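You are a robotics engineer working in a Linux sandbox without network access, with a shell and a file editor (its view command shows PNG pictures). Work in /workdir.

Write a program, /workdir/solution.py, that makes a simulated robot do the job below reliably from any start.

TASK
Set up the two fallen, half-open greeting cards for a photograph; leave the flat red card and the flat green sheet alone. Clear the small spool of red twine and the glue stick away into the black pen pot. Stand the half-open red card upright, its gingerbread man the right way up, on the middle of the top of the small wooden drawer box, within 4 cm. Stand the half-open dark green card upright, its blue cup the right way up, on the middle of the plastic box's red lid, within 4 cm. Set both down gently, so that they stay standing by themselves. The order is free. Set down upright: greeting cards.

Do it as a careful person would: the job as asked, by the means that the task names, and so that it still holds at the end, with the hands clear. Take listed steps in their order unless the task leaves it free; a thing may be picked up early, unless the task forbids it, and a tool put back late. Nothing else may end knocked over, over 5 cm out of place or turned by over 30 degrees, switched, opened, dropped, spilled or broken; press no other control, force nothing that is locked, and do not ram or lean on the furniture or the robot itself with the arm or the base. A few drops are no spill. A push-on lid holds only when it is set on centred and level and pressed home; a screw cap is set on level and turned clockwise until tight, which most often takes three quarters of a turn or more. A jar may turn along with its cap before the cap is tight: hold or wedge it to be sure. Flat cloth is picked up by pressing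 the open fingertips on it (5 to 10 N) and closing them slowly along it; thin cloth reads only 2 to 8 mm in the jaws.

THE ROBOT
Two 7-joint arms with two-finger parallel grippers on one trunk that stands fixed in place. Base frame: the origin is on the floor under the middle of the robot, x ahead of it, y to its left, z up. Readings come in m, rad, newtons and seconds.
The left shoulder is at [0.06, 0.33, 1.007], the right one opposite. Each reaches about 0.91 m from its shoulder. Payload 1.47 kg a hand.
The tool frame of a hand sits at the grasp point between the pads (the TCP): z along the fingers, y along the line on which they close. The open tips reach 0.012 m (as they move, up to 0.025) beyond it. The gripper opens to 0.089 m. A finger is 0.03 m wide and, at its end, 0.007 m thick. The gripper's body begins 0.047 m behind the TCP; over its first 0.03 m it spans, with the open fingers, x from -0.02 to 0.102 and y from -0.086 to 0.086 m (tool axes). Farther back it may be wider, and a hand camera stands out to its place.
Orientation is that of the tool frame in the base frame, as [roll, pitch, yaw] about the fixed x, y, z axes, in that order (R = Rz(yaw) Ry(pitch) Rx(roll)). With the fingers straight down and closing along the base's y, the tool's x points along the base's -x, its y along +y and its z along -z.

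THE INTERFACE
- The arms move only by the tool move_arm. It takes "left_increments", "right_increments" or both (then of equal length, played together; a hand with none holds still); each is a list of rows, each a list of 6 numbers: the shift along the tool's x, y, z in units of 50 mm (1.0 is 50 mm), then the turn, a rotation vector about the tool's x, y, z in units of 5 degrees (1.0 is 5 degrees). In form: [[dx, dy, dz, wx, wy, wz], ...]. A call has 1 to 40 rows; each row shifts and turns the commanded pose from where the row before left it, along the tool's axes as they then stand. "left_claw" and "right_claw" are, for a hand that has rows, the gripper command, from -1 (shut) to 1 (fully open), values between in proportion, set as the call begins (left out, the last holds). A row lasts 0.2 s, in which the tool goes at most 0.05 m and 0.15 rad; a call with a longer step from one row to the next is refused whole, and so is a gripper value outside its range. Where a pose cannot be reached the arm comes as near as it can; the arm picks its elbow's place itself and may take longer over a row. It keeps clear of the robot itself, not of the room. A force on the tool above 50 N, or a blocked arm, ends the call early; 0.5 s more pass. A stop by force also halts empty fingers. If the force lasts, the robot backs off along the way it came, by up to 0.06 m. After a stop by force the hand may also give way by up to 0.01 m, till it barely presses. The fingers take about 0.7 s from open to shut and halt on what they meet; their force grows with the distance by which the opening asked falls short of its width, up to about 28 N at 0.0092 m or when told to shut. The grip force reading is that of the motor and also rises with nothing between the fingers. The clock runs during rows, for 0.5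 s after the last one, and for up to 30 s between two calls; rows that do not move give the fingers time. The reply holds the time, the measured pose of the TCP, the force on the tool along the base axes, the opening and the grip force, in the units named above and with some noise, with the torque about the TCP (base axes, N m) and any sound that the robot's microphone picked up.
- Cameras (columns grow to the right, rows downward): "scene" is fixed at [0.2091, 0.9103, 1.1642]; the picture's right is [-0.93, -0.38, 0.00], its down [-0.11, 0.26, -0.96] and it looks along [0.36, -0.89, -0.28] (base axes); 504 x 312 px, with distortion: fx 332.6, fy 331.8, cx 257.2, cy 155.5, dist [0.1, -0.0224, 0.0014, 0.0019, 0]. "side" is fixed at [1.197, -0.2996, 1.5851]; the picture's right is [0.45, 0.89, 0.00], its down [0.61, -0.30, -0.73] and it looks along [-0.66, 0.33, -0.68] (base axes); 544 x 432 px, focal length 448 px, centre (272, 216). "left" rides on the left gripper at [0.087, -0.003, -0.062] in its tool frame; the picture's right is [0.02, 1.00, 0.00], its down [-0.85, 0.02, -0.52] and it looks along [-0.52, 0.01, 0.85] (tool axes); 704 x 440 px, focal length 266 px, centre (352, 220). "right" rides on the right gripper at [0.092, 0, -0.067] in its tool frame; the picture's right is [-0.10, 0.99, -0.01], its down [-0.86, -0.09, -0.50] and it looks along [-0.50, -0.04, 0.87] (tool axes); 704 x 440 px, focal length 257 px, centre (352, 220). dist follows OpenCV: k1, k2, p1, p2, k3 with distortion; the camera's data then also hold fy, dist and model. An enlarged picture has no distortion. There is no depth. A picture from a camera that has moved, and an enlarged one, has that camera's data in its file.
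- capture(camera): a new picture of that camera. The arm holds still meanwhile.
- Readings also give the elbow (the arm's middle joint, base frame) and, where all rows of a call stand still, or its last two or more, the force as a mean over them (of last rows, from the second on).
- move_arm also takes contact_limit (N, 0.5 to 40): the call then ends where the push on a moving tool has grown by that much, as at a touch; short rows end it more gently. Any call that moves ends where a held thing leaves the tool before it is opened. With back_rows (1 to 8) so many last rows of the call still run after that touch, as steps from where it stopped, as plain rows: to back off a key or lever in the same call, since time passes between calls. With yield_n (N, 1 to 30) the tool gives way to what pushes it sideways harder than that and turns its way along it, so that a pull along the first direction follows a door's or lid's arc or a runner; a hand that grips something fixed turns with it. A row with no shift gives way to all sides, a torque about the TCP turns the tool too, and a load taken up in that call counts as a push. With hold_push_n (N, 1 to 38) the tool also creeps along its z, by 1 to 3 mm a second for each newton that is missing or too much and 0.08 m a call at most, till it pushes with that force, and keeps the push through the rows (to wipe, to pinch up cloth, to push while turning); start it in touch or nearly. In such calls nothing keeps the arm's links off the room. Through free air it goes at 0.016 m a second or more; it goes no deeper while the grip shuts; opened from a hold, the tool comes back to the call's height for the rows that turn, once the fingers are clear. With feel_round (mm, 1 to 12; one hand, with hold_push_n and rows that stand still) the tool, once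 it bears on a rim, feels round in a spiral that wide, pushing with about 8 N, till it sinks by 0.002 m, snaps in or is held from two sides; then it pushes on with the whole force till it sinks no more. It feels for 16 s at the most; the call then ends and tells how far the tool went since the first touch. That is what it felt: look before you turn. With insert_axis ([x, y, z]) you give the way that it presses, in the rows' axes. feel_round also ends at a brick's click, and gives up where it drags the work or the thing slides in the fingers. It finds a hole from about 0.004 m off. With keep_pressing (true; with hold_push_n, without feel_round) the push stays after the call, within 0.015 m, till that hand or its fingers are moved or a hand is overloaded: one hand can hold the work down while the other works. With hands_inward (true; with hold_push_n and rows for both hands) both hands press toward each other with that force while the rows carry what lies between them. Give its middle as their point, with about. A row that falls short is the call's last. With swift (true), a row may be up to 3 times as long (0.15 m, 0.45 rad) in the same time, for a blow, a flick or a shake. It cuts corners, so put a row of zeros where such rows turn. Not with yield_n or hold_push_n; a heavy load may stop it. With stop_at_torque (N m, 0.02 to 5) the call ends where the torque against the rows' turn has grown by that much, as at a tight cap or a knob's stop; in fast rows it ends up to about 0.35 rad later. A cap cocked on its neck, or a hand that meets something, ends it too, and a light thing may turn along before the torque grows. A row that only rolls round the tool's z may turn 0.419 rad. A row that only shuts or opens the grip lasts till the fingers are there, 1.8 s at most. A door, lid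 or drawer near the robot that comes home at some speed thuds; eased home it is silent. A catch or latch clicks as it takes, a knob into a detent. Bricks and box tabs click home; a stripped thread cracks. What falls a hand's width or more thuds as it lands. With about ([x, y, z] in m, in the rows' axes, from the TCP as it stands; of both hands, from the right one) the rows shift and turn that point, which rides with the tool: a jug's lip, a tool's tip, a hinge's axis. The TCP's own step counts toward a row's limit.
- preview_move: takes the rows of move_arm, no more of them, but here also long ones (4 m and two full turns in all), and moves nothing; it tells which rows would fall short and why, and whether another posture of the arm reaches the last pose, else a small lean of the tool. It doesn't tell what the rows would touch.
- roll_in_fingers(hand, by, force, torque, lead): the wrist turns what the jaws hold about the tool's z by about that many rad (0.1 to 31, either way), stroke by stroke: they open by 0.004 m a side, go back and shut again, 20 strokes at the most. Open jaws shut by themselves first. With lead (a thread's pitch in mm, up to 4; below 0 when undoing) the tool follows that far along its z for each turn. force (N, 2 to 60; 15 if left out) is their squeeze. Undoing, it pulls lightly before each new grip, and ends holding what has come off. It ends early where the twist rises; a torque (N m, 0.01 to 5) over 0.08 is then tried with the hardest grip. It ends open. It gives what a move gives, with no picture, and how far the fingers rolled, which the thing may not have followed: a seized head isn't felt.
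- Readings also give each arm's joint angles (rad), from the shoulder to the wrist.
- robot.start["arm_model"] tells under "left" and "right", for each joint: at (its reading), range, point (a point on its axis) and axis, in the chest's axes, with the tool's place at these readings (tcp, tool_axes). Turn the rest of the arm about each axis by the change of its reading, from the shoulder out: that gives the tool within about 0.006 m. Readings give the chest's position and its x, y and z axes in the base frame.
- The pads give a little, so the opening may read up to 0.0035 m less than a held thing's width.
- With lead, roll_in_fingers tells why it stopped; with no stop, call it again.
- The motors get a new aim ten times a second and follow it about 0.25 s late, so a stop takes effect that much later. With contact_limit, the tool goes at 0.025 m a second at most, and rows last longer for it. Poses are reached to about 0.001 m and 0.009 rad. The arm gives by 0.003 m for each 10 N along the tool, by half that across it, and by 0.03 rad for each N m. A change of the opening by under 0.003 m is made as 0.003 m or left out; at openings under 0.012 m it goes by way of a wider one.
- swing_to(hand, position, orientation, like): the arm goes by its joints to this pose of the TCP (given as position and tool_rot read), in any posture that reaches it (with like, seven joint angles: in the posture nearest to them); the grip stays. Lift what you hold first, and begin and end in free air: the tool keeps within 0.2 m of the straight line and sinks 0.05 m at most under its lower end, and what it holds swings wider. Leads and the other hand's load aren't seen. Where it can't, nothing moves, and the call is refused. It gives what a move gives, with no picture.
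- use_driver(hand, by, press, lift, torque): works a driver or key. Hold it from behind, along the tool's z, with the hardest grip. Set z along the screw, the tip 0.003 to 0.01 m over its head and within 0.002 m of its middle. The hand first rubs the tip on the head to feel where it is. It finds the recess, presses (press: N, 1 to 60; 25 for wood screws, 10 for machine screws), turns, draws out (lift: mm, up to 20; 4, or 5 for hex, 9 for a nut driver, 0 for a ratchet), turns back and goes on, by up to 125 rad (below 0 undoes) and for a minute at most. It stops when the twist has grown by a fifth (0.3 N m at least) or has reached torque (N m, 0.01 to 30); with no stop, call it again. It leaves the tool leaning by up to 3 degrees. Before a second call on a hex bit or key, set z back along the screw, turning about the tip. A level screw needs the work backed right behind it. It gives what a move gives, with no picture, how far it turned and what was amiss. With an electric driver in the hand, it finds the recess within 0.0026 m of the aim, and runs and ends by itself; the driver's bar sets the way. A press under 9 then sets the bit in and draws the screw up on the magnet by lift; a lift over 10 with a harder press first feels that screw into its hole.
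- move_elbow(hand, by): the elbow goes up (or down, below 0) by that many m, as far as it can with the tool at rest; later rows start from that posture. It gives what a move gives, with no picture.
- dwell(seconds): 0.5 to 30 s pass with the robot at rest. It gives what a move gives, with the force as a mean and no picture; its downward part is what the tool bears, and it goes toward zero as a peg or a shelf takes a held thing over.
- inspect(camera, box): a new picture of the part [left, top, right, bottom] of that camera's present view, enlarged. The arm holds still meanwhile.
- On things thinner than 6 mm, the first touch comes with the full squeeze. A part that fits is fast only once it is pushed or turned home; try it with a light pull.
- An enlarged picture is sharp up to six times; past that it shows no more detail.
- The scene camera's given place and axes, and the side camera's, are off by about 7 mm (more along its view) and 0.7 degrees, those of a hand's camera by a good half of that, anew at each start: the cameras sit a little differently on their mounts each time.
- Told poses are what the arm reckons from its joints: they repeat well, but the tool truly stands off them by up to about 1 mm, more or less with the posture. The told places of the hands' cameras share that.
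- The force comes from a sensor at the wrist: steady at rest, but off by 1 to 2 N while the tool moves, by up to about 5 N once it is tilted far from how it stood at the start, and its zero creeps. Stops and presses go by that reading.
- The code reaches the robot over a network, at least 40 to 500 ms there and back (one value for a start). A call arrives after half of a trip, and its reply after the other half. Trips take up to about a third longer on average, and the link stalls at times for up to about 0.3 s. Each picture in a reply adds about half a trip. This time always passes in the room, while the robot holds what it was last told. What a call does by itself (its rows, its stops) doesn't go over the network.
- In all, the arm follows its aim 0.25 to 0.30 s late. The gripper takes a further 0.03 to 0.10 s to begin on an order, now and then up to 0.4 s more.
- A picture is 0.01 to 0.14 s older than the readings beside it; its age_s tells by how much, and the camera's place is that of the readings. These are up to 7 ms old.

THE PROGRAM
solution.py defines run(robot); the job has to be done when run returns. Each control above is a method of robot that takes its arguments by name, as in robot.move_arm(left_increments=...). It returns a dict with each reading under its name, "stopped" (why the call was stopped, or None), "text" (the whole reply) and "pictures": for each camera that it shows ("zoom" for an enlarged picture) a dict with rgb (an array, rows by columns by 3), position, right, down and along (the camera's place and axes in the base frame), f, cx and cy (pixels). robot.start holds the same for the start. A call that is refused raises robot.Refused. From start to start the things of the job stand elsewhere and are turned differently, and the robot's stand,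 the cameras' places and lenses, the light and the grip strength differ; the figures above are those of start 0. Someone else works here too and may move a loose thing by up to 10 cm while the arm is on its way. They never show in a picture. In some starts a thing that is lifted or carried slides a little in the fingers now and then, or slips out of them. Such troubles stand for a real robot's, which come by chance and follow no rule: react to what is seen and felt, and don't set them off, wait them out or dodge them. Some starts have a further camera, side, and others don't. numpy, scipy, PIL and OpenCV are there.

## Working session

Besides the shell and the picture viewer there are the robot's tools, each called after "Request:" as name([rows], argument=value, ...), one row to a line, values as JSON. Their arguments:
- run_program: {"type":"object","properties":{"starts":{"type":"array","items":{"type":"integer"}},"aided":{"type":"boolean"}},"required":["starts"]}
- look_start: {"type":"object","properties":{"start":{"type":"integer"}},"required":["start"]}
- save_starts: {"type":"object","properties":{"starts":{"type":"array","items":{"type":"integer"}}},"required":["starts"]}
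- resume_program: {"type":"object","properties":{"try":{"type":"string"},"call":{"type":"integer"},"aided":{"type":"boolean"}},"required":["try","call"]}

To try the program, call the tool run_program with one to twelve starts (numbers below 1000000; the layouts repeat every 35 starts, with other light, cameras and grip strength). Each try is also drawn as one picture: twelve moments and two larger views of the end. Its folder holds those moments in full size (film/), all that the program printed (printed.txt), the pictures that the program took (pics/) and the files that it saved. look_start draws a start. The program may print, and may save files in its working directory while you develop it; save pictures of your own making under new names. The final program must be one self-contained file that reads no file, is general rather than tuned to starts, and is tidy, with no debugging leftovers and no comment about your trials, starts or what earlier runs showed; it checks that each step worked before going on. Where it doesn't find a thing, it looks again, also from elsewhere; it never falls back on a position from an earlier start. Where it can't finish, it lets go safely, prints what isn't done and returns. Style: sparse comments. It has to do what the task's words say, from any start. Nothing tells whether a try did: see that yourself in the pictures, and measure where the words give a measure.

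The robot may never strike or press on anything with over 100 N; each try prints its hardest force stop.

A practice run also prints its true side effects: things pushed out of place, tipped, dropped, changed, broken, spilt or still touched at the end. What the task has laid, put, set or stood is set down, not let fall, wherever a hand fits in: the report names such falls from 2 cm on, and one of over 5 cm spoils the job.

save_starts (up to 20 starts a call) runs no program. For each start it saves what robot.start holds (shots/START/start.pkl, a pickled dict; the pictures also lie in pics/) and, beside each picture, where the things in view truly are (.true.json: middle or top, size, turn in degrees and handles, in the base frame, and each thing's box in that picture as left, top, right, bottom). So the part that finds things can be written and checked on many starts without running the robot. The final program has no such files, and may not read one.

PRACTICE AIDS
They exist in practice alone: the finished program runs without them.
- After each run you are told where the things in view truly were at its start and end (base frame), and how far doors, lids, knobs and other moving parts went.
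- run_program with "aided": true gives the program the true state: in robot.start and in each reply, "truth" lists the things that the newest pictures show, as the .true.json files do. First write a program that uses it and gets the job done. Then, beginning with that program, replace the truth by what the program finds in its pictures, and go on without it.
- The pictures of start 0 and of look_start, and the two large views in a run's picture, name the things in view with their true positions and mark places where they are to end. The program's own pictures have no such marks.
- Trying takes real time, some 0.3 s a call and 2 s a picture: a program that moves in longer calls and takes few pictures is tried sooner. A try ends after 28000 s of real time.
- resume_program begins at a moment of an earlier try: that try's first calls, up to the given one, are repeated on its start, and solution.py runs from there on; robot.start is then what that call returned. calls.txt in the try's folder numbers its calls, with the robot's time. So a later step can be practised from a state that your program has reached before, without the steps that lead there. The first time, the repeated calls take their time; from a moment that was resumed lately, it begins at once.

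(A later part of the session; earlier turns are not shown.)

```bash
cd /workdir && wc -l src/*.py devsrc/*.py && cat mk.sh && cat src/a_head.py src/b_arm.py src/c_view.py
```

```text
   82 src/a_head.py
  130 src/b_arm.py
   89 src/c_view.py
  184 src/d_shape.py
  266 src/e_find.py
  223 src/f_move.py
  230 src/g_plan.py
  198 src/h_track.py
  195 src/i_job.py
   31 devsrc/drop.py
   78 devsrc/log.py
   22 devsrc/x1.py
 1728 total
#!/bin/sh
cd /workdir; cat src/*.py devsrc/log.py "$@" > solution.py; python -c "import solution"
"""Clear the glue stick and the spool into the pen pot, then stand both greeting cards up."""
from collections import namedtuple
from contextlib import suppress
from functools import cached_property

import cv2
import numpy as np
from scipy.spatial.transform import Rotation

X, Y, Z = np.eye(3)
HANDS = ("left", "right")


class Trouble(Exception):
    """A step that did not work and may be tried again."""


# ---------------------------------------------------------------- geometry

def unit(v):
    v = np.asarray(v, float)
    return v / np.maximum(np.linalg.norm(v, axis=-1, keepdims=True), 1e-12)


def turn(vector):
    return Rotation.from_rotvec(vector).as_matrix()


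def turn_of(R):
    return Rotation.from_matrix(R).as_rotvec()


def axes(z, x):
    """The rotation with this z axis and an x axis as near as possible to x."""
    z = unit(z)
    x = unit(x - z * (z @ x))
    return np.column_stack([x, np.cross(z, x), z])


def pose(p=(0, 0, 0), R=np.eye(3)):
    T = np.eye(4)
    T[:3, :3], T[:3, 3] = R, p
    return T


def shifted(T, d):
    T = np.array(T)
    T[..., :3, 3] += d
    return T


def place(T, points):
    return points @ np.swapaxes(T[..., :3, :3], -1, -2) + T[..., None, :3, 3]


def heading(angle):
    return np.stack([np.cos(angle), np.sin(angle), np.zeros_like(angle)], -1)


def gap(A, B):
    return np.linalg.norm(A[:3, 3] - B[:3, 3]), np.linalg.norm(turn_of(A[:3, :3].T @ B[:3, :3]))


def glide(A, B, count, about=np.zeros(3)):
    """count poses from A (left out) to B, on which the tool point `about` goes straight."""
    A, B = np.broadcast_arrays(A, B)
    lead = A.shape[:-2]
    A, B = A.reshape(-1, 4, 4), B.reshape(-1, 4, 4)
    t = (np.arange(count) + 1.0)[:, None] / count
    w = turn_of(np.swapaxes(A[:, :3, :3], 1, 2) @ B[:, :3, :3])
    R = A[:, None, :3, :3] @ turn((w[:, None] * t).reshape(-1, 3)).reshape(len(A), count, 3, 3)
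    a, b = place(A, about[None]), place(B, about[None])
    out = np.tile(np.eye(4), (len(A), count, 1, 1))
    out[..., :3, :3], out[..., :3, 3] = R, a + (b - a) * t - R @ about
    return out.reshape(*lead, count, 4, 4)


def solid_distance(points, T, half, rounded):
    """From points to a box, or to a cylinder along its z; below 0 inside."""
    d = np.abs((points - T[:3, 3]) @ T[:3, :3])
    d = np.stack([np.hypot(d[..., 0], d[..., 1]), d[..., 2]], -1) - half[1:] if rounded else d - half
    return np.linalg.norm(np.maximum(d, 0), axis=-1) + np.minimum(d.max(-1), 0)


# ---------------------------------------------------------------- the arms

FULL_OPEN = 0.0888
STRAIGHT_ELBOW = 0.55
FINGERS = 32  # the first balls of the hand's shape


def linkage(width):
    return np.arcsin((width / 2 - 0.009) / 0.055)


def tip_reach(width):
    return 0.055 * np.cos(linkage(width)) - 0.0297


def hand_balls(width, camera):
    """The hand's shape in the tool frame, as rows of x, y, z, radius."""
    h, tip, knuckle = width / 2, tip_reach(width), linkage(width) + 0.46
    side = [(x, h + 0.0035, tip - z, 0.0035) for x in (-0.0115, 0, 0.0115) for z in (0.0035, 0.018, 0.034)]
    side += [(x, h + 0.008, tip - z, 0.004) for x in (-0.004, 0.004) for z in (0.009, 0.03)]
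    side += [(x, h + 0.011, tip - 0.046, 0.008) for x in (-0.007, 0.007)] + [(0, h + 0.026, tip - 0.061, 0.008)]
    back = [(0, 0.035 + 0.05 * np.sin(knuckle), 0.05 * np.cos(knuckle) - 0.091, 0.008),
            (0.014, 0.042, -0.058, 0.011), (-0.014, 0.042, -0.058, 0.011), (0, 0.026, -0.074, 0.027),
            (0, 0.018, -0.1, 0.034), (0, 0.008, -0.135, 0.04)]
    mirror = np.array([1, -1, 1, 1])
    body = [(0, 0, -0.175, 0.041), (0, 0, -0.22, 0.045), (0, 0, -0.25, 0.045), (-0.04, 0, -0.104, 0.03),
            (*(camera + (0.011, 0, -0.017)), 0.025), (0.068, 0, -0.112, 0.012)]
    return np.vstack([side, side * mirror, back, back * mirror, body])


class Arm:
    """Kinematics and shape of one arm; everything works on stacks of postures."""

    def __init__(self, hand, start):
        model, A = start["arm_model"][hand], np.array(start["chest axes"], float)
        chest = np.array(start["chest position"], float)
        self.at = np.array(model["at"], float)
        self.low, self.high = np.array(model["range"], float).T
        self.low[3] = STRAIGHT_ELBOW
        self.point, self.axis = np.array(model["point"]) @ A + chest, unit(np.array(model["axis"]) @ A)
        self.tool = pose(np.array(model["tcp"]) @ A + chest, turn(turn_of((np.array(model["tool_axes"]) @ A).T)))
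        self.cross = np.array([np.cross(np.eye(3), a) for a in self.axis])
        self.shoulder = self.point[0]
        self.mount = np.linalg.inv(tool_pose(start, hand)) @ camera_pose(start["pictures"][hand])

    def forward(self, q):
        d = q - self.at
        sin, cos = np.sin(d)[..., None, None], 1 - np.cos(d)[..., None, None]
        R, t = np.broadcast_to(np.eye(3), (*d.shape[:-1], 3, 3)), 0
        points, spins = np.empty((2, *d.shape, 3))
        for j, K in enumerate(self.cross):
            points[..., j, :], spins[..., j, :] = R @ self.point[j] + t, R @ self.axis[j]
            R = R @ (np.eye(3) + sin[..., j, :, :] * K + cos[..., j, :, :] * (K @ K))
            t = points[..., j, :] - R @ self.point[j]
        T = np.zeros((*d.shape[:-1], 4, 4))
        T[..., :3, :3], T[..., :3, 3], T[..., 3, 3] = R, t, 1
        return T @ self.tool, points, spins

    def solve(self, goal, q, rounds):
        """Least joint motion toward the goal, as the robot's own control does it."""
        for k in range(rounds + 1):
            T, points, spins = self.forward(q)
            error = np.hstack([goal[..., :3, 3] - T[:, :3, 3],
                               0.3 * turn_of(goal[..., :3, :3] @ T[:, :3, :3].transpose(0, 2, 1))])
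            if k < rounds:
                J = np.concatenate([np.cross(spins, T[:, None, :3, 3] - points), 0.3 * spins], 2)
                dq = (J @ np.linalg.solve(J.transpose(0, 2, 1) @ J + 1e-4 * np.eye(6), error[..., None]))[..., 0]
                q = np.clip(q + dq / np.maximum(1, np.abs(dq).max(1) / 0.4)[:, None], self.low, self.high)
        return q, np.linalg.norm(error, axis=1)

    def strain(self, q):
        room = np.minimum(q - self.low, self.high - q)
        room[..., 3] *= 2
        return (np.maximum(0, 0.6 - room) ** 2).sum(-1) * 6 + 0.3 * q[..., 2] ** 2 + np.minimum(q[..., 1] + 0.5, 0) ** 2

    def postures(self, goals, keep=4):
        """A few different good postures for each goal: the goals' numbers and the postures."""
        seeds = np.array([(-a, 0.2, a, 1.6, b, 1.3, c) for a in (-0.7, 0, 0.7) for b in (-1.3, 0, 1.3)
                          for c in (-2, 0, 2)])
        out = goals[:, :3, 3] - 0.2 * goals[:, :3, 2] - self.shoulder
        q = np.tile(seeds, (len(goals), 1, 1))
        q[..., 0] += (self.axis[0, 2] * np.arctan2(out[:, 1], out[:, 0]))[:, None]
        q, error = self.solve(np.repeat(goals, len(seeds), 0), q.reshape(-1, 7), 22)
        inside = np.minimum(q - self.low, self.high - q).min(1) > 0.03
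        cost = np.where((error < 1e-3) & inside, self.strain(q), np.inf).reshape(len(goals), -1)
        index, found = [], []
        for i, (qs, costs) in enumerate(zip(q.reshape(len(goals), -1, 7), cost)):
            taken = []
            for k in np.argsort(costs):
                if costs[k] < 4 and len(taken) < keep and all(np.abs(qs[k] - t).max() > 0.45 for t in taken):
                    taken.append(qs[k])
            index += [i] * len(taken)
            found += taken
        return np.array(index, int), np.array(found).reshape(-1, 7)

    def follow(self, q, paths):
        """The postures along each tool path, and the worst strain (infinite where it can't be followed)."""
        track, cost = np.zeros((*paths.shape[:2], 7)), np.zeros(len(q))
        q = np.array(q, float)
        for k in range(paths.shape[1]):
            live = np.isfinite(cost)
            if not live.any():
                break
            new, error = self.solve(paths[live, k], q[live], 3)
            bad = (error > 0.002) | (np.minimum(new - self.low, self.high - new).min(1) < 0.02)
            cost[live] = np.where(bad, np.inf, np.maximum(cost[live], self.strain(new)))
            q[live] = new
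            track[:, k] = q
        return track, cost

    def balls(self, q, width):
        """Centres and radii: the hand first, then the forearm, then the upper arm."""
        T, points, _ = self.forward(q)
        hand = hand_balls(width, self.mount[:3, 3])
        shoulder, elbow, wrist = (points[..., j, None, :] for j in (0, 3, 4))
        t = np.linspace(0, 1, 5)[:, None]
        centres = np.concatenate([place(T, hand[:, :3]), wrist + (elbow - wrist) * t,
                                  elbow + (shoulder - elbow) * t[1:]], -2)
        return centres, np.r_[hand[:, 3], 0.055, 0.06, 0.065, 0.07, 0.075, [0.07] * 4]


def tool_pose(state, hand):
    return pose(state[hand + "_position"], Rotation.from_euler("xyz", state[hand + "_tool_rot"]).as_matrix())


def camera_pose(picture):
    R = np.column_stack([picture["right"], picture["down"], picture["along"]])
    return pose(picture["position"], turn(turn_of(R)))


# ---------------------------------------------------------------- pictures

def ramp(x, low, high):
    return np.clip((x - low) / (high - low), 0, 1)


def blur(image, sigma):
    return cv2.GaussianBlur(image, (0, 0), sigma)


class View:
    """One picture of a hand's camera, with the hand's own fingers masked out."""

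    def __init__(self, picture, hand, tool, width):
        self.hand, self.rgb, self.f = hand, np.asarray(picture["rgb"], np.uint8), picture["f"]
        self.middle = np.array([picture["cx"], picture["cy"]]) - 0.5
        self.T = self.told = camera_pose(picture)
        self.free, self.blurred = np.ones(self.rgb.shape[:2], np.uint8), {}
        balls = hand_balls(width, np.zeros(3))
        pad, link, root = np.arange(13), np.r_[13, 14, 15, 32, 33, 34], np.r_[15, 32, 35]
        other = lambda part: part + np.where(part < FINGERS, 16, 6)
        corners = np.array([(x, y, z) for x in (-1, 1) for y in (-1, 1) for z in (-1, 1)])
        palm = corners * (0.03, 0.055, 0.02) + (0, 0, -0.065)
        for part in (pad, link, root, other(pad), other(link), other(root)):
            self.cover(self.free, place(tool, (balls[part, None, :3] + corners * (balls[part, None, 3:] + 0.002))
                                        .reshape(-1, 3)), 0)
        self.cover(self.free, place(tool, palm), 0)

    def smooth(self, sigma=0.7):
        level = int(np.clip(np.round(np.log2(sigma / 0.7)), 0, 3))
        if level not in self.blurred:
            self.blurred[level] = blur(self.rgb, 0.7 * 2 ** level)
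        return self.blurred[level]

    @cached_property
    def colours(self):
        r, g, b = np.log(self.smooth().astype(np.float32) + 6).transpose(2, 0, 1)
        light, plain = np.exp((r + g + b) / 3), ramp(np.abs(r - g), 0.35, 0.2)
        maps = dict(red=ramp(r - g, 0.38, 0.6), green=ramp(g - r, 0.1, 0.3), dark=ramp(light, 80, 55) * plain,
                    grey=ramp(np.abs(r - b), 0.3, 0.12) * ramp(light, 45, 65) * plain,
                    wood=ramp(r - b, 0.15, 0.3) * ramp(r - g, 0.5, 0.35) * ramp(r - g, -0.1, 0))
        return {name: np.uint8(255 * m) for name, m in maps.items()}

    @property
    def eye(self):
        return self.T[:3, 3]

    def project(self, points):
        c = (points - self.eye) @ self.T[:3, :3]
        return np.clip(c[..., :2] * (self.f / np.maximum(c[..., 2:], 1e-4)) + self.middle, -2e4, 2e4)

    def cover(self, mask, points, value):
        cv2.fillConvexPoly(mask, cv2.convexHull(np.round(self.project(points)).astype(np.int32)), value)

    def sample(self, image, points):
        pixels = self.project(points).astype(np.float32)
        flat = np.resize(pixels, (pixels.size // 2 // 256 + 1, 256, 2))
        values = cv2.remap(image, flat, None, cv2.INTER_LINEAR)
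        return values.reshape(-1, *image.shape[2:])[:pixels.size // 2].reshape(*points.shape[:-1], *image.shape[2:])

    def flat(self, image, grid, z):
        """The image as it would lie on the level plane at height z; rows go along x, columns along y."""
        corner, step, shape = grid
        plane = np.column_stack([step * Y, step * X, np.r_[corner, z] - self.eye])
        H = np.array([[self.f, 0, self.middle[0]], [0, self.f, self.middle[1]], [0, 0, 1]]) @ self.T[:3, :3].T @ plane
        out = cv2.warpPerspective(image, H, shape[::-1], flags=cv2.INTER_LINEAR | cv2.WARP_INVERSE_MAP)
        out[np.add.outer(H[2, 1] * np.arange(shape[0]), H[2, 0] * np.arange(shape[1])) + H[2, 2] < 0.01] = 0
        return out


def grid_over(low, high, step):
    return np.array(low, float), step, tuple(int(n) for n in np.ceil(np.subtract(high, low) / step))


def desk_height(views, area):
    """The height at which the pictures, laid flat, agree best."""
    grid = grid_over(*area, 0.008)
    layers = []
    for view in views:
        grey = np.log(view.rgb.mean(2, dtype=np.float32) + 8)
        layers.append(np.tanh(10 * (blur(grey, 2) - blur(grey, 6))) * view.free)
    heights = np.arange(0.6, 0.92, 0.005)
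    agreement = []
    for z in heights:
        flats = np.array([view.flat(layer, grid, z) for view, layer in zip(views, layers)])
        agreement.append((flats.sum(0) ** 2).sum() / (flats ** 2).sum())
    return heights[np.argmax(agreement)]
```

```bash
cd /workdir && cat src/d_shape.py src/e_find.py
```

```text
# ---------------------------------------------------------------- the things' shapes

LEAF, CARD_HEIGHT, HALF_OPEN = 0.105, 0.148, np.radians(16)
SPOOL_RADIUS, SPOOL_HEIGHT, STICK_RADIUS, STICK_HEIGHT = 0.016, 0.032, 0.0123, 0.097
POT_RADIUS, POT_BORE, POT_HEIGHT, POT_FLOOR = 0.0404, 0.037, 0.098, 0.004
LID_TOP, LID_FLOOR, BOX_TOP = 0.068, 0.064, 0.128
CARDS, SMALL = ("red card", "green card"), ("glue stick", "spool")
FLIP = pose(CARD_HEIGHT * Z, turn(np.pi * X))  # a card's front and back swapped, and so its top and bottom


def edge_rows(points, along, first, second, crease):
    """Rows of edge samples: point, direction, the two faces' normals, and whether it shows between them."""
    points = np.asarray(points, float)
    parts = [np.broadcast_to(v, points.shape) for v in (points, along, first, second)]
    return np.column_stack([*parts, np.full(len(points), crease)])


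def line(a, b, first, second, crease, step=0.008):
    count = max(2, round(np.linalg.norm(b - a) / step))
    return edge_rows(a + (b - a) * (np.arange(count)[:, None] + 0.5) / count, unit(b - a), first, second, crease)


def ring(core, radius, z):
    """Points and outward normals round a rectangle of half sides `core`, grown by `radius`."""
    points, normals = [], []
    corners = np.array([(1, 1, 0), (-1, 1, 0), (-1, -1, 0), (1, -1, 0)]) * (*core, 0)
    for k, corner in enumerate(corners):
        arc = heading((k + (np.arange(6) + 0.5) / 6) * np.pi / 2)[:6 * (radius > 0)]
        side = corners[(k + 1) % 4] - corner
        count = round(np.linalg.norm(side) / 0.01)
        points += [corner] * len(arc) + [corner + side * (j + 0.5) / count for j in range(count)]
        normals += [*arc] + [heading((k + 1) * np.pi / 2)] * count
    return np.array(points) + radius * np.array(normals) + z * Z, np.array(normals)


def loft(core, profile):
    """The level edges of a convex body with this profile of (radius, height, crease), from the bottom up."""
    steps = np.diff(np.array(profile)[:, :2], axis=0)
    faces = [(0, -1), *unit(steps[:, ::-1] * (1, -1)), (0, 1)]
    out = []
    for (radius, z, crease), below, above in zip(profile, faces, faces[1:]):
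        p, n = ring(core, radius, z)
        out.append(edge_rows(p, np.cross(Z, n), below[0] * n + below[1] * Z, above[0] * n + above[1] * Z, crease))
    return np.vstack(out)


def barrel(radius, low, high):
    """The upright outline of a cylinder."""
    angles = np.arange(24) * np.pi / 12
    return np.vstack([line(radius * heading(a) + low * Z, radius * heading(a) + high * Z,
                           heading(a - np.pi / 24), heading(a + np.pi / 24), 0, 0.004) for a in angles])


def band(inner, outer, low, high):
    inside = loft((0, 0), [(inner, low, 0), (inner, high, 0)])
    inside[:, [6, 7, 9, 10]] *= -1
    return np.vstack([inside, loft((0, 0), [(outer, low, 0), (outer, high, 0)])])


def patch(origin, a, b, counts):
    return np.array([origin + a * (i + 0.5) / counts[0] + b * (j + 0.5) / counts[1]
                     for i in range(counts[0]) for j in range(counts[1])])


def circle(radius, z):
    return ring((0, 0), radius, z)[0][::2]


def coat(colour, points, weight=1.0, facing=(0, 0, 0), least=-0.15):
    """Points that show a colour (a weight below 0: that don't) to an eye that they face at least so much."""
    return colour, points, weight, np.broadcast_to(facing, points.shape), least


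class Shape:
    """rests: how it can lie still; turns: its symmetry about z (0: round); tint: its colour against others."""

    def __init__(self, outline, hull, skin, rests=(np.eye(3),), turns=1, tint=None):
        self.outline, self.hull, self.skin, self.rests, self.turns, self.tint = outline, hull, skin, rests, turns, tint
        low, high = hull.min(0), hull.max(0)
        self.centre, self.half = (low + high) / 2, (high - low) / 2
        self.solids, self.body = [(pose(self.centre), self.half, turns == 0)], hull


def leaf(side):
    """Direction from the fold and outward normal of the front (-1) or back (1) leaf. The card's z is its up."""
    along = heading(side * HALF_OPEN)
    return along, side * np.cross(Z, along)


def other_leaf(points, sight):
    """How far from points on one leaf their lines of sight cross the other leaf; 0 where they don't."""
    along = heading(-np.sign(points[:, 1]) * HALF_OPEN)
    normal = np.cross(Z, along)
    way = -(points * normal).sum(1) / ((sight * normal).sum(1) + 1e-9)
    hit = points + way[:, None] * sight
    return way * (np.abs(2 * (hit * along).sum(1) - LEAF) < LEAF) * (np.abs(2 * hit[:, 2] - CARD_HEIGHT) < CARD_HEIGHT)


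def card_shape(colour, tint):
    top, outline, skin, solids = CARD_HEIGHT * Z, [], [], []
    for side in (-1, 1):
        along, normal = leaf(side)
        end = LEAF * along
        outline += [line(a, b, 0.01 * out + normal, 0.01 * out - normal, 0)
                    for a, b, out in ((0 * Z, end, -Z), (top, top + end, Z), (end, end + top, along))]
        skin.append(patch(0 * Z, end, top, (5, 6)))
        solids.append((pose((end + top) / 2, axes(Z, along)), np.array([LEAF, 0.001, CARD_HEIGHT]) / 2, False))
    outline.append(line(0 * Z, top, leaf(-1)[1], leaf(1)[1], 0))
    hull = np.array([p + z for p in (0 * Z, LEAF * leaf(-1)[0], LEAF * leaf(1)[0]) for z in (0 * Z, top)])
    (along, front), plain, middle = leaf(-1), np.vstack(skin), np.array([LEAF, CARD_HEIGHT]) / 2
    border, panel = ((ring(middle - inset, 0, 0)[0][::2, :2] + middle) @ [along, Z] for inset in (0.003, 0.013))
    coats = [coat(colour, np.vstack([plain, border]), 1, [-front] * len(plain) + [front] * len(border)),
             coat(colour, panel, -1.2, front, 0.25)]
    lying = np.array([along, -Z, -front])
    shape = Shape(np.vstack(outline), hull, coats, (lying, lying @ FLIP[:3, :3], np.eye(3), turn(np.pi / 2 * Y)), 1, tint)
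    shape.solids, shape.body = solids, np.vstack([hull, shape.outline[::3, :3], plain])
    return shape


def round_shape(radius, height, outline, skin, **more):
    shape = Shape(np.vstack(outline), np.vstack([ring((0, 0), radius, z)[0] for z in (0, height)]), skin, turns=0, **more)
    shape.body = np.vstack([0 * Z, height * Z] + [circle(radius, z) for z in np.linspace(0, height, round(height / 0.016) + 1)])
    return shape


def make_shapes():
    redder, greener, darker = np.array([0.7, -0.7, 0]), np.array([-0.7, 0.7, 0]), np.full(3, -0.58)
    either = np.eye(3), turn(np.pi / 2 * Y)
    core = 0.055, 0.019
    lid = Shape(loft(core, [(0.0296, 0.051, 0), (0.0296, 0.065, 0), (0.028, 0.0675, 0)]),
                np.vstack([ring(core, 0.03, z)[0] for z in (0, LID_TOP)]),
                [coat("red", patch(np.array([-0.075, -0.04, LID_FLOOR]), 0.15 * X, 0.08 * Y, (7, 4)))], turns=2, tint=redder)
    a, b = core = 0.1417, 0.0672
    corners = [np.array([x, y, 0]) for x in (-a, a) for y in (-b, b)]
    box = Shape(np.vstack([loft(core, [(0, 0, 0), (0, BOX_TOP, 1)])]
                          + [line(c, c + BOX_TOP * Z, np.sign(c) * X, np.sign(c) * Y, 0) for c in corners]),
                np.array([c + z * Z for c in corners for z in (0, BOX_TOP)]),
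                [coat("wood", patch(corners[0] + BOX_TOP * Z, 2 * a * X, 2 * b * Y, (8, 4)))], turns=2)
    box.solids.append((pose(0.055 * Z), np.array([0.105, b + 0.022, 0.045]), False))  # the knobs
    pot = round_shape(POT_RADIUS, POT_HEIGHT, [band(POT_BORE, POT_RADIUS, 0.0915, POT_HEIGHT),
                                               loft((0, 0), [(0.0398, 0, 0), (0.0398, 0.009, 0)])],
                      [coat("dark", circle(0.03, POT_FLOOR)), coat("dark", circle(0.055, POT_FLOOR), -0.5)], tint=darker)
    r, h = SPOOL_RADIUS, SPOOL_HEIGHT
    twine = np.vstack([circle(0.013, z) for z in (0.009, 0.016)])
    ends = np.vstack([circle(0.008, z)[::2] for z in (0, h)])
    spool = round_shape(r, h, [loft((0, 0), [(r, 0, 1), (r, h, 1)]), barrel(0.014, 0.006, 0.016)],
                        [coat("red", twine, 1.5, unit(twine * (1, 1, 0)), 0.35), coat("red", circle(0.03, h / 2), -1),
                         coat("wood", ends, 0.8, unit((ends - h / 2) * Z), 0.35)], rests=either)
    r, h = STICK_RADIUS, STICK_HEIGHT
    stick = round_shape(r, h, [loft((0, 0), [(r, 0, 0), (r, 0.059, 1), (r, 0.0943, 0), (0.011, 0.0963, 0)]),
                               barrel(r, 0.015, 0.09)],
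                        [coat("grey", np.vstack([circle(0.004, z) for z in (0.05, 0.07, 0.088)])),
                         coat("grey", np.vstack([circle(0.028, z) for z in (0.07, 0.088)]), -0.7)], rests=either)
    return {"lid": lid, "green card": card_shape("green", greener), "red card": card_shape("red", redder),
            "drawer box": box, "pen pot": pot, "glue stick": stick, "spool": spool}


SHAPES = make_shapes()


class Thing:
    def __init__(self, name, T):
        self.name, self.shape, self.T = name, SHAPES[name], np.array(T)
        self.support = self.score = 0.0  # how well pictures bore out its outline, and outline and colours together

    @property
    def hull(self):
        return place(self.T, self.shape.hull)

    @property
    def centre(self):
        return place(self.T, self.shape.centre[None])[0]

    def nudge(self, step):
        R, centre = turn(step[3:]), self.centre
        self.T = pose(centre + step[:3] - R @ centre, R) @ self.T

    def step_to(self, other):
        return np.r_[other.centre - self.centre, turn_of(other.T[:3, :3] @ self.T[:3, :3].T)]

    def distance(self, points):
        return np.min([solid_distance(points, self.T @ T, half, rounded) for T, half, rounded in self.shape.solids], 0)


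# ---------------------------------------------------------------- finding things

def open_pixels(view, thing, others):
    """Where the picture is neither hand nor another thing that hides this one or has its colour."""
    mask = view.free.copy()
    for other in others:
        nearer = thing.T.any() and np.linalg.norm(other.centre - view.eye) < np.linalg.norm(thing.centre - view.eye)
        if other.name != "pen pot" and (nearer or other.shape.skin[0][0] == thing.shape.skin[0][0]):
            view.cover(mask, other.hull, 0)
    return mask


# Per outline sample: its place, the outward direction, offsets along that, the edge strength at each offset,
# the usual strength of the texture round it, and the size of a pixel there.
Scan = namedtuple("Scan", "points out offsets strength texture pixel")


def scan(thing, view, mask, reach):
    """Edge strength across the thing's expected outline, averaged along it so that fine patterns cancel."""
    rows, R = thing.shape.outline, thing.T[:3, :3]
    sight = unit((view.eye - thing.T[:3, 3]) @ R - rows[:, :3])
    first, second = (sight * rows[:, 6:9]).sum(1), (sight * rows[:, 9:12]).sum(1)
    rim, out = first * second < 0, np.cross(rows[:, 3:6], sight)
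    shown = (rim | (np.minimum(first, second) > 0.1) & (rows[:, 12] > 0)) & (np.linalg.norm(out, axis=1) > 0.25)
    if thing.name in CARDS:
        crossing = other_leaf(rows[:, :3], sight)
        rim, shown = rim & (crossing == 0), shown & (crossing <= 0)
    out = unit(out * (out * (rows[:, 6:9] + rows[:, 9:12])).sum(1)[:, None]) @ R.T
    points = place(thing.T, rows[:, :3])
    pixel = np.abs((points - view.eye) @ view.T[:3, 2]) / view.f
    offsets = np.maximum(reach / 7, 0.7 * pixel)[:, None] * np.arange(-8, 9)
    probes = points[:, None] + offsets[..., None] * out[:, None]
    k = shown & view.sample(mask, probes[:, 4:13:4]).all(1)
    lengthwise = 0.0015 * np.arange(-2, 3)[:, None, None, None] * (rows[k, None, 3:6] @ R.T)
    rgb = view.sample(view.smooth(0.04 * reach / np.median(pixel)), probes[k] + lengthwise).mean(0)
    drop = (rgb[:, :-2] - rgb[:, 2:]) / (rgb.mean(1, keepdims=True) + 15)
    strength, inside = np.linalg.norm(drop, axis=2), view.sample(view.free, probes[k])
    if thing.shape.tint is not None:
        strength = np.where(rim[k, None], drop @ thing.shape.tint, 0.5 * strength)
    return Scan(points[k], out[k], offsets[k, 1:-1], np.maximum(strength, 0) * inside[:, :-2] * inside[:, 2:],
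                np.median(np.abs(strength), axis=1), pixel[k])


def scan_all(thing, views, masks, reach):
    return Scan(*map(np.concatenate, zip(*(scan(thing, view, mask, reach) for view, mask in zip(views, masks)))))


def measure(edges, reach):
    """How far the pictured edges lie from the expected ones, and with what weight."""
    before, middle, after = edges.strength[:, :-2], edges.strength[:, 1:-1], edges.strength[:, 2:]
    clear = np.where((middle >= before) & (middle >= after), middle / (middle + 0.1), 0)
    clear = clear * np.exp(-0.5 * (edges.offsets[:, 1:-1] / np.maximum(0.7 * reach, 1.5 * edges.pixel[:, None])) ** 2)
    i, k = np.arange(len(clear)), clear.argmax(1)
    a, b, c = before[i, k], middle[i, k], after[i, k]
    miss = edges.offsets[i, k + 1] + edges.offsets[:, 8] * np.clip((a - c) / (2 * (a - 2 * b + c) - 1e-6), -0.5, 0.5)
    return miss, clear[i, k] ** 2 / (0.001 ** 2 + edges.pixel ** 2)


def best_shift(thing, views, masks, play, frame, reach=0.012):
    """Of all small shifts, the one that lays most of the outline on edges."""
    edges = scan_all(thing, views, masks, reach)
    shifts = (np.indices((13, 13, 13)).reshape(3, -1).T - 6) * reach / 7
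    shifts = shifts[(np.linalg.norm(shifts / play, axis=1) < 2.5) & (np.linalg.norm(shifts, axis=1) < reach)]
    at = np.clip(np.round(shifts @ frame.T @ edges.out.T / edges.offsets[:, 8]).astype(int) + 7, 0, 14)
    votes = 1 + (edges.strength / (edges.strength + 0.15))[np.arange(len(edges.out)), at].sum(1)
    return frame @ shifts[np.argmax(votes * (1 - 0.02 * ((shifts / play) ** 2).sum(1)))]


def resting(thing, floor):
    """The step (shift and turn) that would bring the thing to rest on a level floor."""
    ups = [thing.T[:3, :3] @ (rest[2] * (1, flip, flip)) for rest in thing.shape.rests for flip in (1, -1)]
    if thing.shape.turns == 0:
        axis = thing.T[:3, 2]
        ups = [axis, -axis] + [unit(Z - axis * axis[2] + 1e-9)] * (len(thing.shape.rests) > 1)
    return np.r_[0, 0, floor - thing.hull[:, 2].min(), np.cross(max(ups, key=lambda v: v[2]), Z)]


WIDE, NARROW = (0.016, 0.011, 0.007, 0.004, 0.003), (0.005, 0.003, 0.002)


def fit(thing, views, others, play, floor=None, frame=np.eye(3), reaches=NARROW):
    """A copy of the thing with its outline drawn onto the pictured edges.

    play: how far it may well shift and turn, in the axes of `frame`, from where it is or from rest on `floor`.
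    """
    masks = [open_pixels(view, thing, others) for view in views]
    shift, both = best_shift(thing, views, masks, play[:3], frame), np.kron(np.eye(2), frame)
    prior = both @ np.diag(np.array(play) ** -2.0) @ both.T
    starts = [thing] + [Thing(thing.name, shifted(thing.T, shift))] * int(np.linalg.norm(shift) > 0.002)
    return likeliest([settle(start, views, masks, prior, floor, reaches) for start in starts], 1.07)


def likeliest(things, favour=1.0):
    """The best of these fits; the first one's score counts so much more."""
    return max(things, key=lambda thing: thing.score * (favour if thing is things[0] else 1), default=None)


def settle(start, views, masks, prior, floor, reaches):
    new = Thing(start.name, start.T)
    for reach in reaches:
        edges = scan_all(new, views, masks, reach)
        miss, weight = measure(edges, reach)
        J, step = np.hstack([edges.out, np.cross(edges.points - new.centre, edges.out)]), np.zeros(6)
        aim = new.step_to(start) if floor is None else resting(new, floor)
        for _ in range(4):
            w = 0.1 * weight / (1 + ((miss - J @ step) / (0.25 * reach)) ** 2)
            step = np.linalg.solve((J.T * w) @ J + prior, (J.T * w) @ miss + prior @ aim)
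        new.nudge(step)
    new.support = outline_support(scan_all(new, views, masks, 0.005))
    new.score = new.support * colour_support(new, views, masks)
    return new


def outline_support(edges):
    """How clearly the outline lies on edges, 0 to 1, in the direction in which it does so least."""
    on, out = edges.strength[:, 6:9].max(1), edges.out
    clear = np.maximum(0, (on - edges.texture) / (on + edges.texture + 0.04))
    mean, slack = clear.sum() / (len(on) + 5), (2 + 0.03 * len(on)) * np.eye(3)
    return min(mean, np.linalg.eigvals(np.linalg.solve(out.T @ out + slack, (out.T * clear) @ out + mean * slack)).real.min())


def colour_support(thing, views, masks):
    support = 1.0
    for colour, points, weight, facing, least in thing.shape.skin:
        points, facing, shown, count = place(thing.T, points), facing @ thing.T[:3, :3].T, 0.0, 1.0
        for view, mask in zip(views, masks):
            seen = view.sample(mask, points) * 1.0 * ((unit(view.eye - points) * facing).sum(1) > least)
            shown, count = shown + seen @ view.sample(view.colours[colour], points) / 255, count + seen.sum()
        support *= ramp((shown + 0.4) / count, 0.1, 0.6) if weight > 0 else 1 + 0.5 * weight * shown / count
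    return support


class Layers:
    """Colours and edges of several pictures, laid flat at any height and averaged."""

    STEP = 0.005

    def __init__(self, views, masks, area):
        self.views, self.masks, self.cache = views, masks, {}
        self.grid = grid_over(*area, self.STEP)

    def get(self, kind, z):
        key = kind, round(z / 0.003)
        if key not in self.cache:
            total, count = 0, 0.7
            for view, mask in zip(self.views, self.masks):
                seen = cv2.erode(view.flat(mask, self.grid, z), np.ones((3, 3))).astype(np.float32)
                if seen.any():
                    layer = self.edges(view, z) if kind == "edge" else view.flat(view.colours[kind], self.grid, z) / 255
                    total, count = total + layer * seen, count + seen
            self.cache[key] = np.broadcast_to(total / count, self.grid[2])
        return self.cache[key]

    def edges(self, view, z):
        """Complex: the size tells how clear an edge is, the angle is twice that of its normal."""
        corner, step, (rows, columns) = self.grid
        flat = np.log(view.flat(view.smooth(), (corner - step / 4, step / 2, (2 * rows, 2 * columns)), z) + np.float32(15))
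        gx, gy = cv2.Sobel(flat, -1, 0, 1, scale=0.25), cv2.Sobel(flat, -1, 1, 0, scale=0.25)
        ones = np.ones((1, 3))
        twice = np.dstack([cv2.transform(gx * gx - gy * gy, ones), cv2.transform(2 * gx * gy, ones)])
        twice /= cv2.transform(gx * gx + gy * gy, ones)[..., None] + 0.01
        return blur(cv2.resize(twice, (columns, rows), interpolation=cv2.INTER_AREA), 0.7) @ np.array([1, 1j], np.complex64)


def guesses(name, views, others, area, floor, rests, count):
    """The best places and turns of a thing at rest, by trying them all."""
    shape, margin = SHAPES[name], 34
    masks = [open_pixels(view, Thing(name, np.zeros((4, 4))), others) for view in views]
    layers = Layers(views, masks, (np.subtract(area[0], margin * Layers.STEP), np.add(area[1], margin * Layers.STEP)))
    rows, columns = np.array(layers.grid[2]) - 2 * margin
    found = []
    for rest in rests:
        T = pose(-rest @ shape.centre, rest)
        T[2, 3] += floor - place(T, shape.hull)[:, 2].min()
        probes = []
        for colour, points, weight, facing, _ in shape.skin:
            points = place(T, points[facing @ rest[2] > -0.3])
            probes += [(layers.get(colour, round(p[2] / 0.006) * 0.006), p, 0, weight / len(points)) for p in points]
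        points, along = place(T, shape.outline[:, :3]), shape.outline[:, 3:6] @ rest.T
        level = np.abs(along[:, 2]) < 0.01
        level &= points[:, 2] > points[level, 2].max() - 0.003
        probes += [(layers.get("edge", points[level, 2].mean()), p, np.arctan2(t[1], t[0]), -1.5 / level.sum())
                   for p, t in zip(points[level], along[level])]
        best, best_yaw = np.full((rows, columns), -9, np.float32), np.zeros((rows, columns))
        span = 2 * np.pi / max(1, shape.turns) if shape.turns or rest[2, 2] < 0.5 else 0.01
        for yaw in np.arange(0, span, min(0.3, 0.008 / shape.half.max())):
            score, R = np.zeros((rows, columns), np.float32), turn(yaw * Z)[:2, :2] / Layers.STEP
            for layer, p, angle, weight in probes:
                i, j = np.round(R @ p[:2]).astype(int) + margin
                part = layer[i:i + rows, j:j + columns]
                score += weight * ((part * np.exp(-2j * (angle + yaw))).real if np.iscomplexobj(part) else part)
            best_yaw[score > best] = yaw
            best = np.maximum(best, score)
        peaks = np.argwhere((best >= cv2.dilate(best, np.ones((5, 5)))) & (best > 0.1))
        for i, j in peaks[np.argsort(-best[tuple(peaks.T)])[:count]]:
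            where = pose(np.r_[area[0] + Layers.STEP * np.array([i, j]), 0], turn(best_yaw[i, j] * Z))
            found.append(Thing(name, where @ T))
    return found


def leaning_guesses(name, views, others, area, floor, count=8):
    """Poses of a card that may lean on something: random ones, improved until they fit its colour in all pictures."""
    shape, random, maps = SHAPES[name], np.random.default_rng(0), []
    for view in views:
        seen = open_pixels(view, Thing(name, np.zeros((4, 4))), others)
        maps.append(blur((view.colours[shape.skin[0][0]] / np.float32(255) - 0.4) * seen, 1.5))
    inner = 0.94 * (shape.outline[::3, :3] - shape.centre)
    probes, weights = np.vstack([inner, 1.2 * inner]), np.repeat([1, -0.6], len(inner))

    def shown(points):
        return sum(view.sample(image, points) for view, image in zip(views, maps))

    def scores(centres, turns):
        points = centres[:, None] + probes @ turns.transpose(0, 2, 1)
        return shown(points) @ weights - 1e4 * np.maximum(0, floor - points[:, :len(inner), 2].min(1))

    cells = random.uniform((*area[0], floor + 0.03), (*area[1], floor + 0.2), (int(2e5 * np.prod(area[1] - area[0])), 3))
    centres = cells[random.choice(np.argsort(-shown(cells[:, None] + 0.3 * inner[::6]).sum(1))[:200], 3000)]
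    turns = Rotation.from_quat(random.normal(size=(3000, 4))).as_matrix()
    best = np.argsort(-scores(centres, turns))[:120]
    for size in np.geomspace(0.3, 0.02, 30):
        steps = size * random.normal(size=(120, 8, 6)) * (np.arange(8) > 0)[:, None]
        centres = (centres[best, None] + 0.04 * steps[..., :3]).reshape(-1, 3)
        turns = turn(steps[..., 3:].reshape(-1, 3)) @ np.repeat(turns[best], 8, 0)
        score = scores(centres, turns)
        best = score.reshape(120, 8).argmax(1) + 8 * np.arange(120)
    found = []
    for k in best[np.argsort(-score[best])]:
        T = pose(centres[k] - turns[k] @ shape.centre, turns[k])
        if all(np.dot(gap(other.T, same), (10, 1)) > 0.3 for other in found for same in (T, T @ FLIP)):
            found.append(Thing(name, T))
    return found[:count]


def calibrate(things, views, offsets, reaches=(0.014, 0.01, 0.007, 0.005, 0.004, 0.003, 0.003)):
    """Fit the things and the small offset of each hand's camera on its bracket together."""
    size = 6 * (len(things) + len(HANDS))
    for reach in reaches:
        blocks, prior, aim = [], np.zeros((size // 6, 6)), np.zeros((size // 6, 6))
        for k, thing in enumerate(things):
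            aim[k, 3:] = resting(thing, 0)[3:]
            prior[k] = [0.03 ** -2] * 3 + [(0.1 if thing.name in CARDS else 0.002) ** -2] * 2 + [0.3 ** -2]
            others = [other for other in things if other is not thing]
            for view in views:
                edges = scan(thing, view, open_pixels(view, thing, others), reach)
                (points, out, *_), (miss, weight) = edges, measure(edges, reach)
                J, R = np.zeros((len(points), size // 6, 6)), view.T[:3, :3]
                J[:, k] = np.hstack([out, np.cross(points - thing.centre, out)])
                J[:, len(things) + HANDS.index(view.hand)] = -np.hstack([out @ R, np.cross(points - view.eye, out) @ R])
                blocks.append((J.reshape(-1, size), miss, weight / (3 + 1e-6 * weight.sum() / 2)))
        for k, hand in enumerate(HANDS, len(things)):
            prior[k], aim[k] = np.repeat([0.004, 0.007], 3) ** -2, -np.r_[offsets[hand][:3, 3], turn_of(offsets[hand][:3, :3])]
        J, miss, weight = map(np.concatenate, zip(*blocks))
        step = np.zeros(size)
        for _ in range(4):
            w = weight / (1 + ((miss - J @ step) / (0.25 * reach)) ** 2)
            step = np.linalg.solve((J.T * w) @ J + np.diag(prior.ravel()), (J.T * w) @ miss + (prior * aim).ravel())
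        steps = step.reshape(-1, 6)
        for thing, part in zip(things, steps):
            thing.nudge(part)
        for hand, part in zip(HANDS, steps[len(things):]):
            offsets[hand] = offsets[hand] @ pose(part[:3], turn(part[3:]))
        for view in views:
            view.T = view.told @ offsets[view.hand]
```

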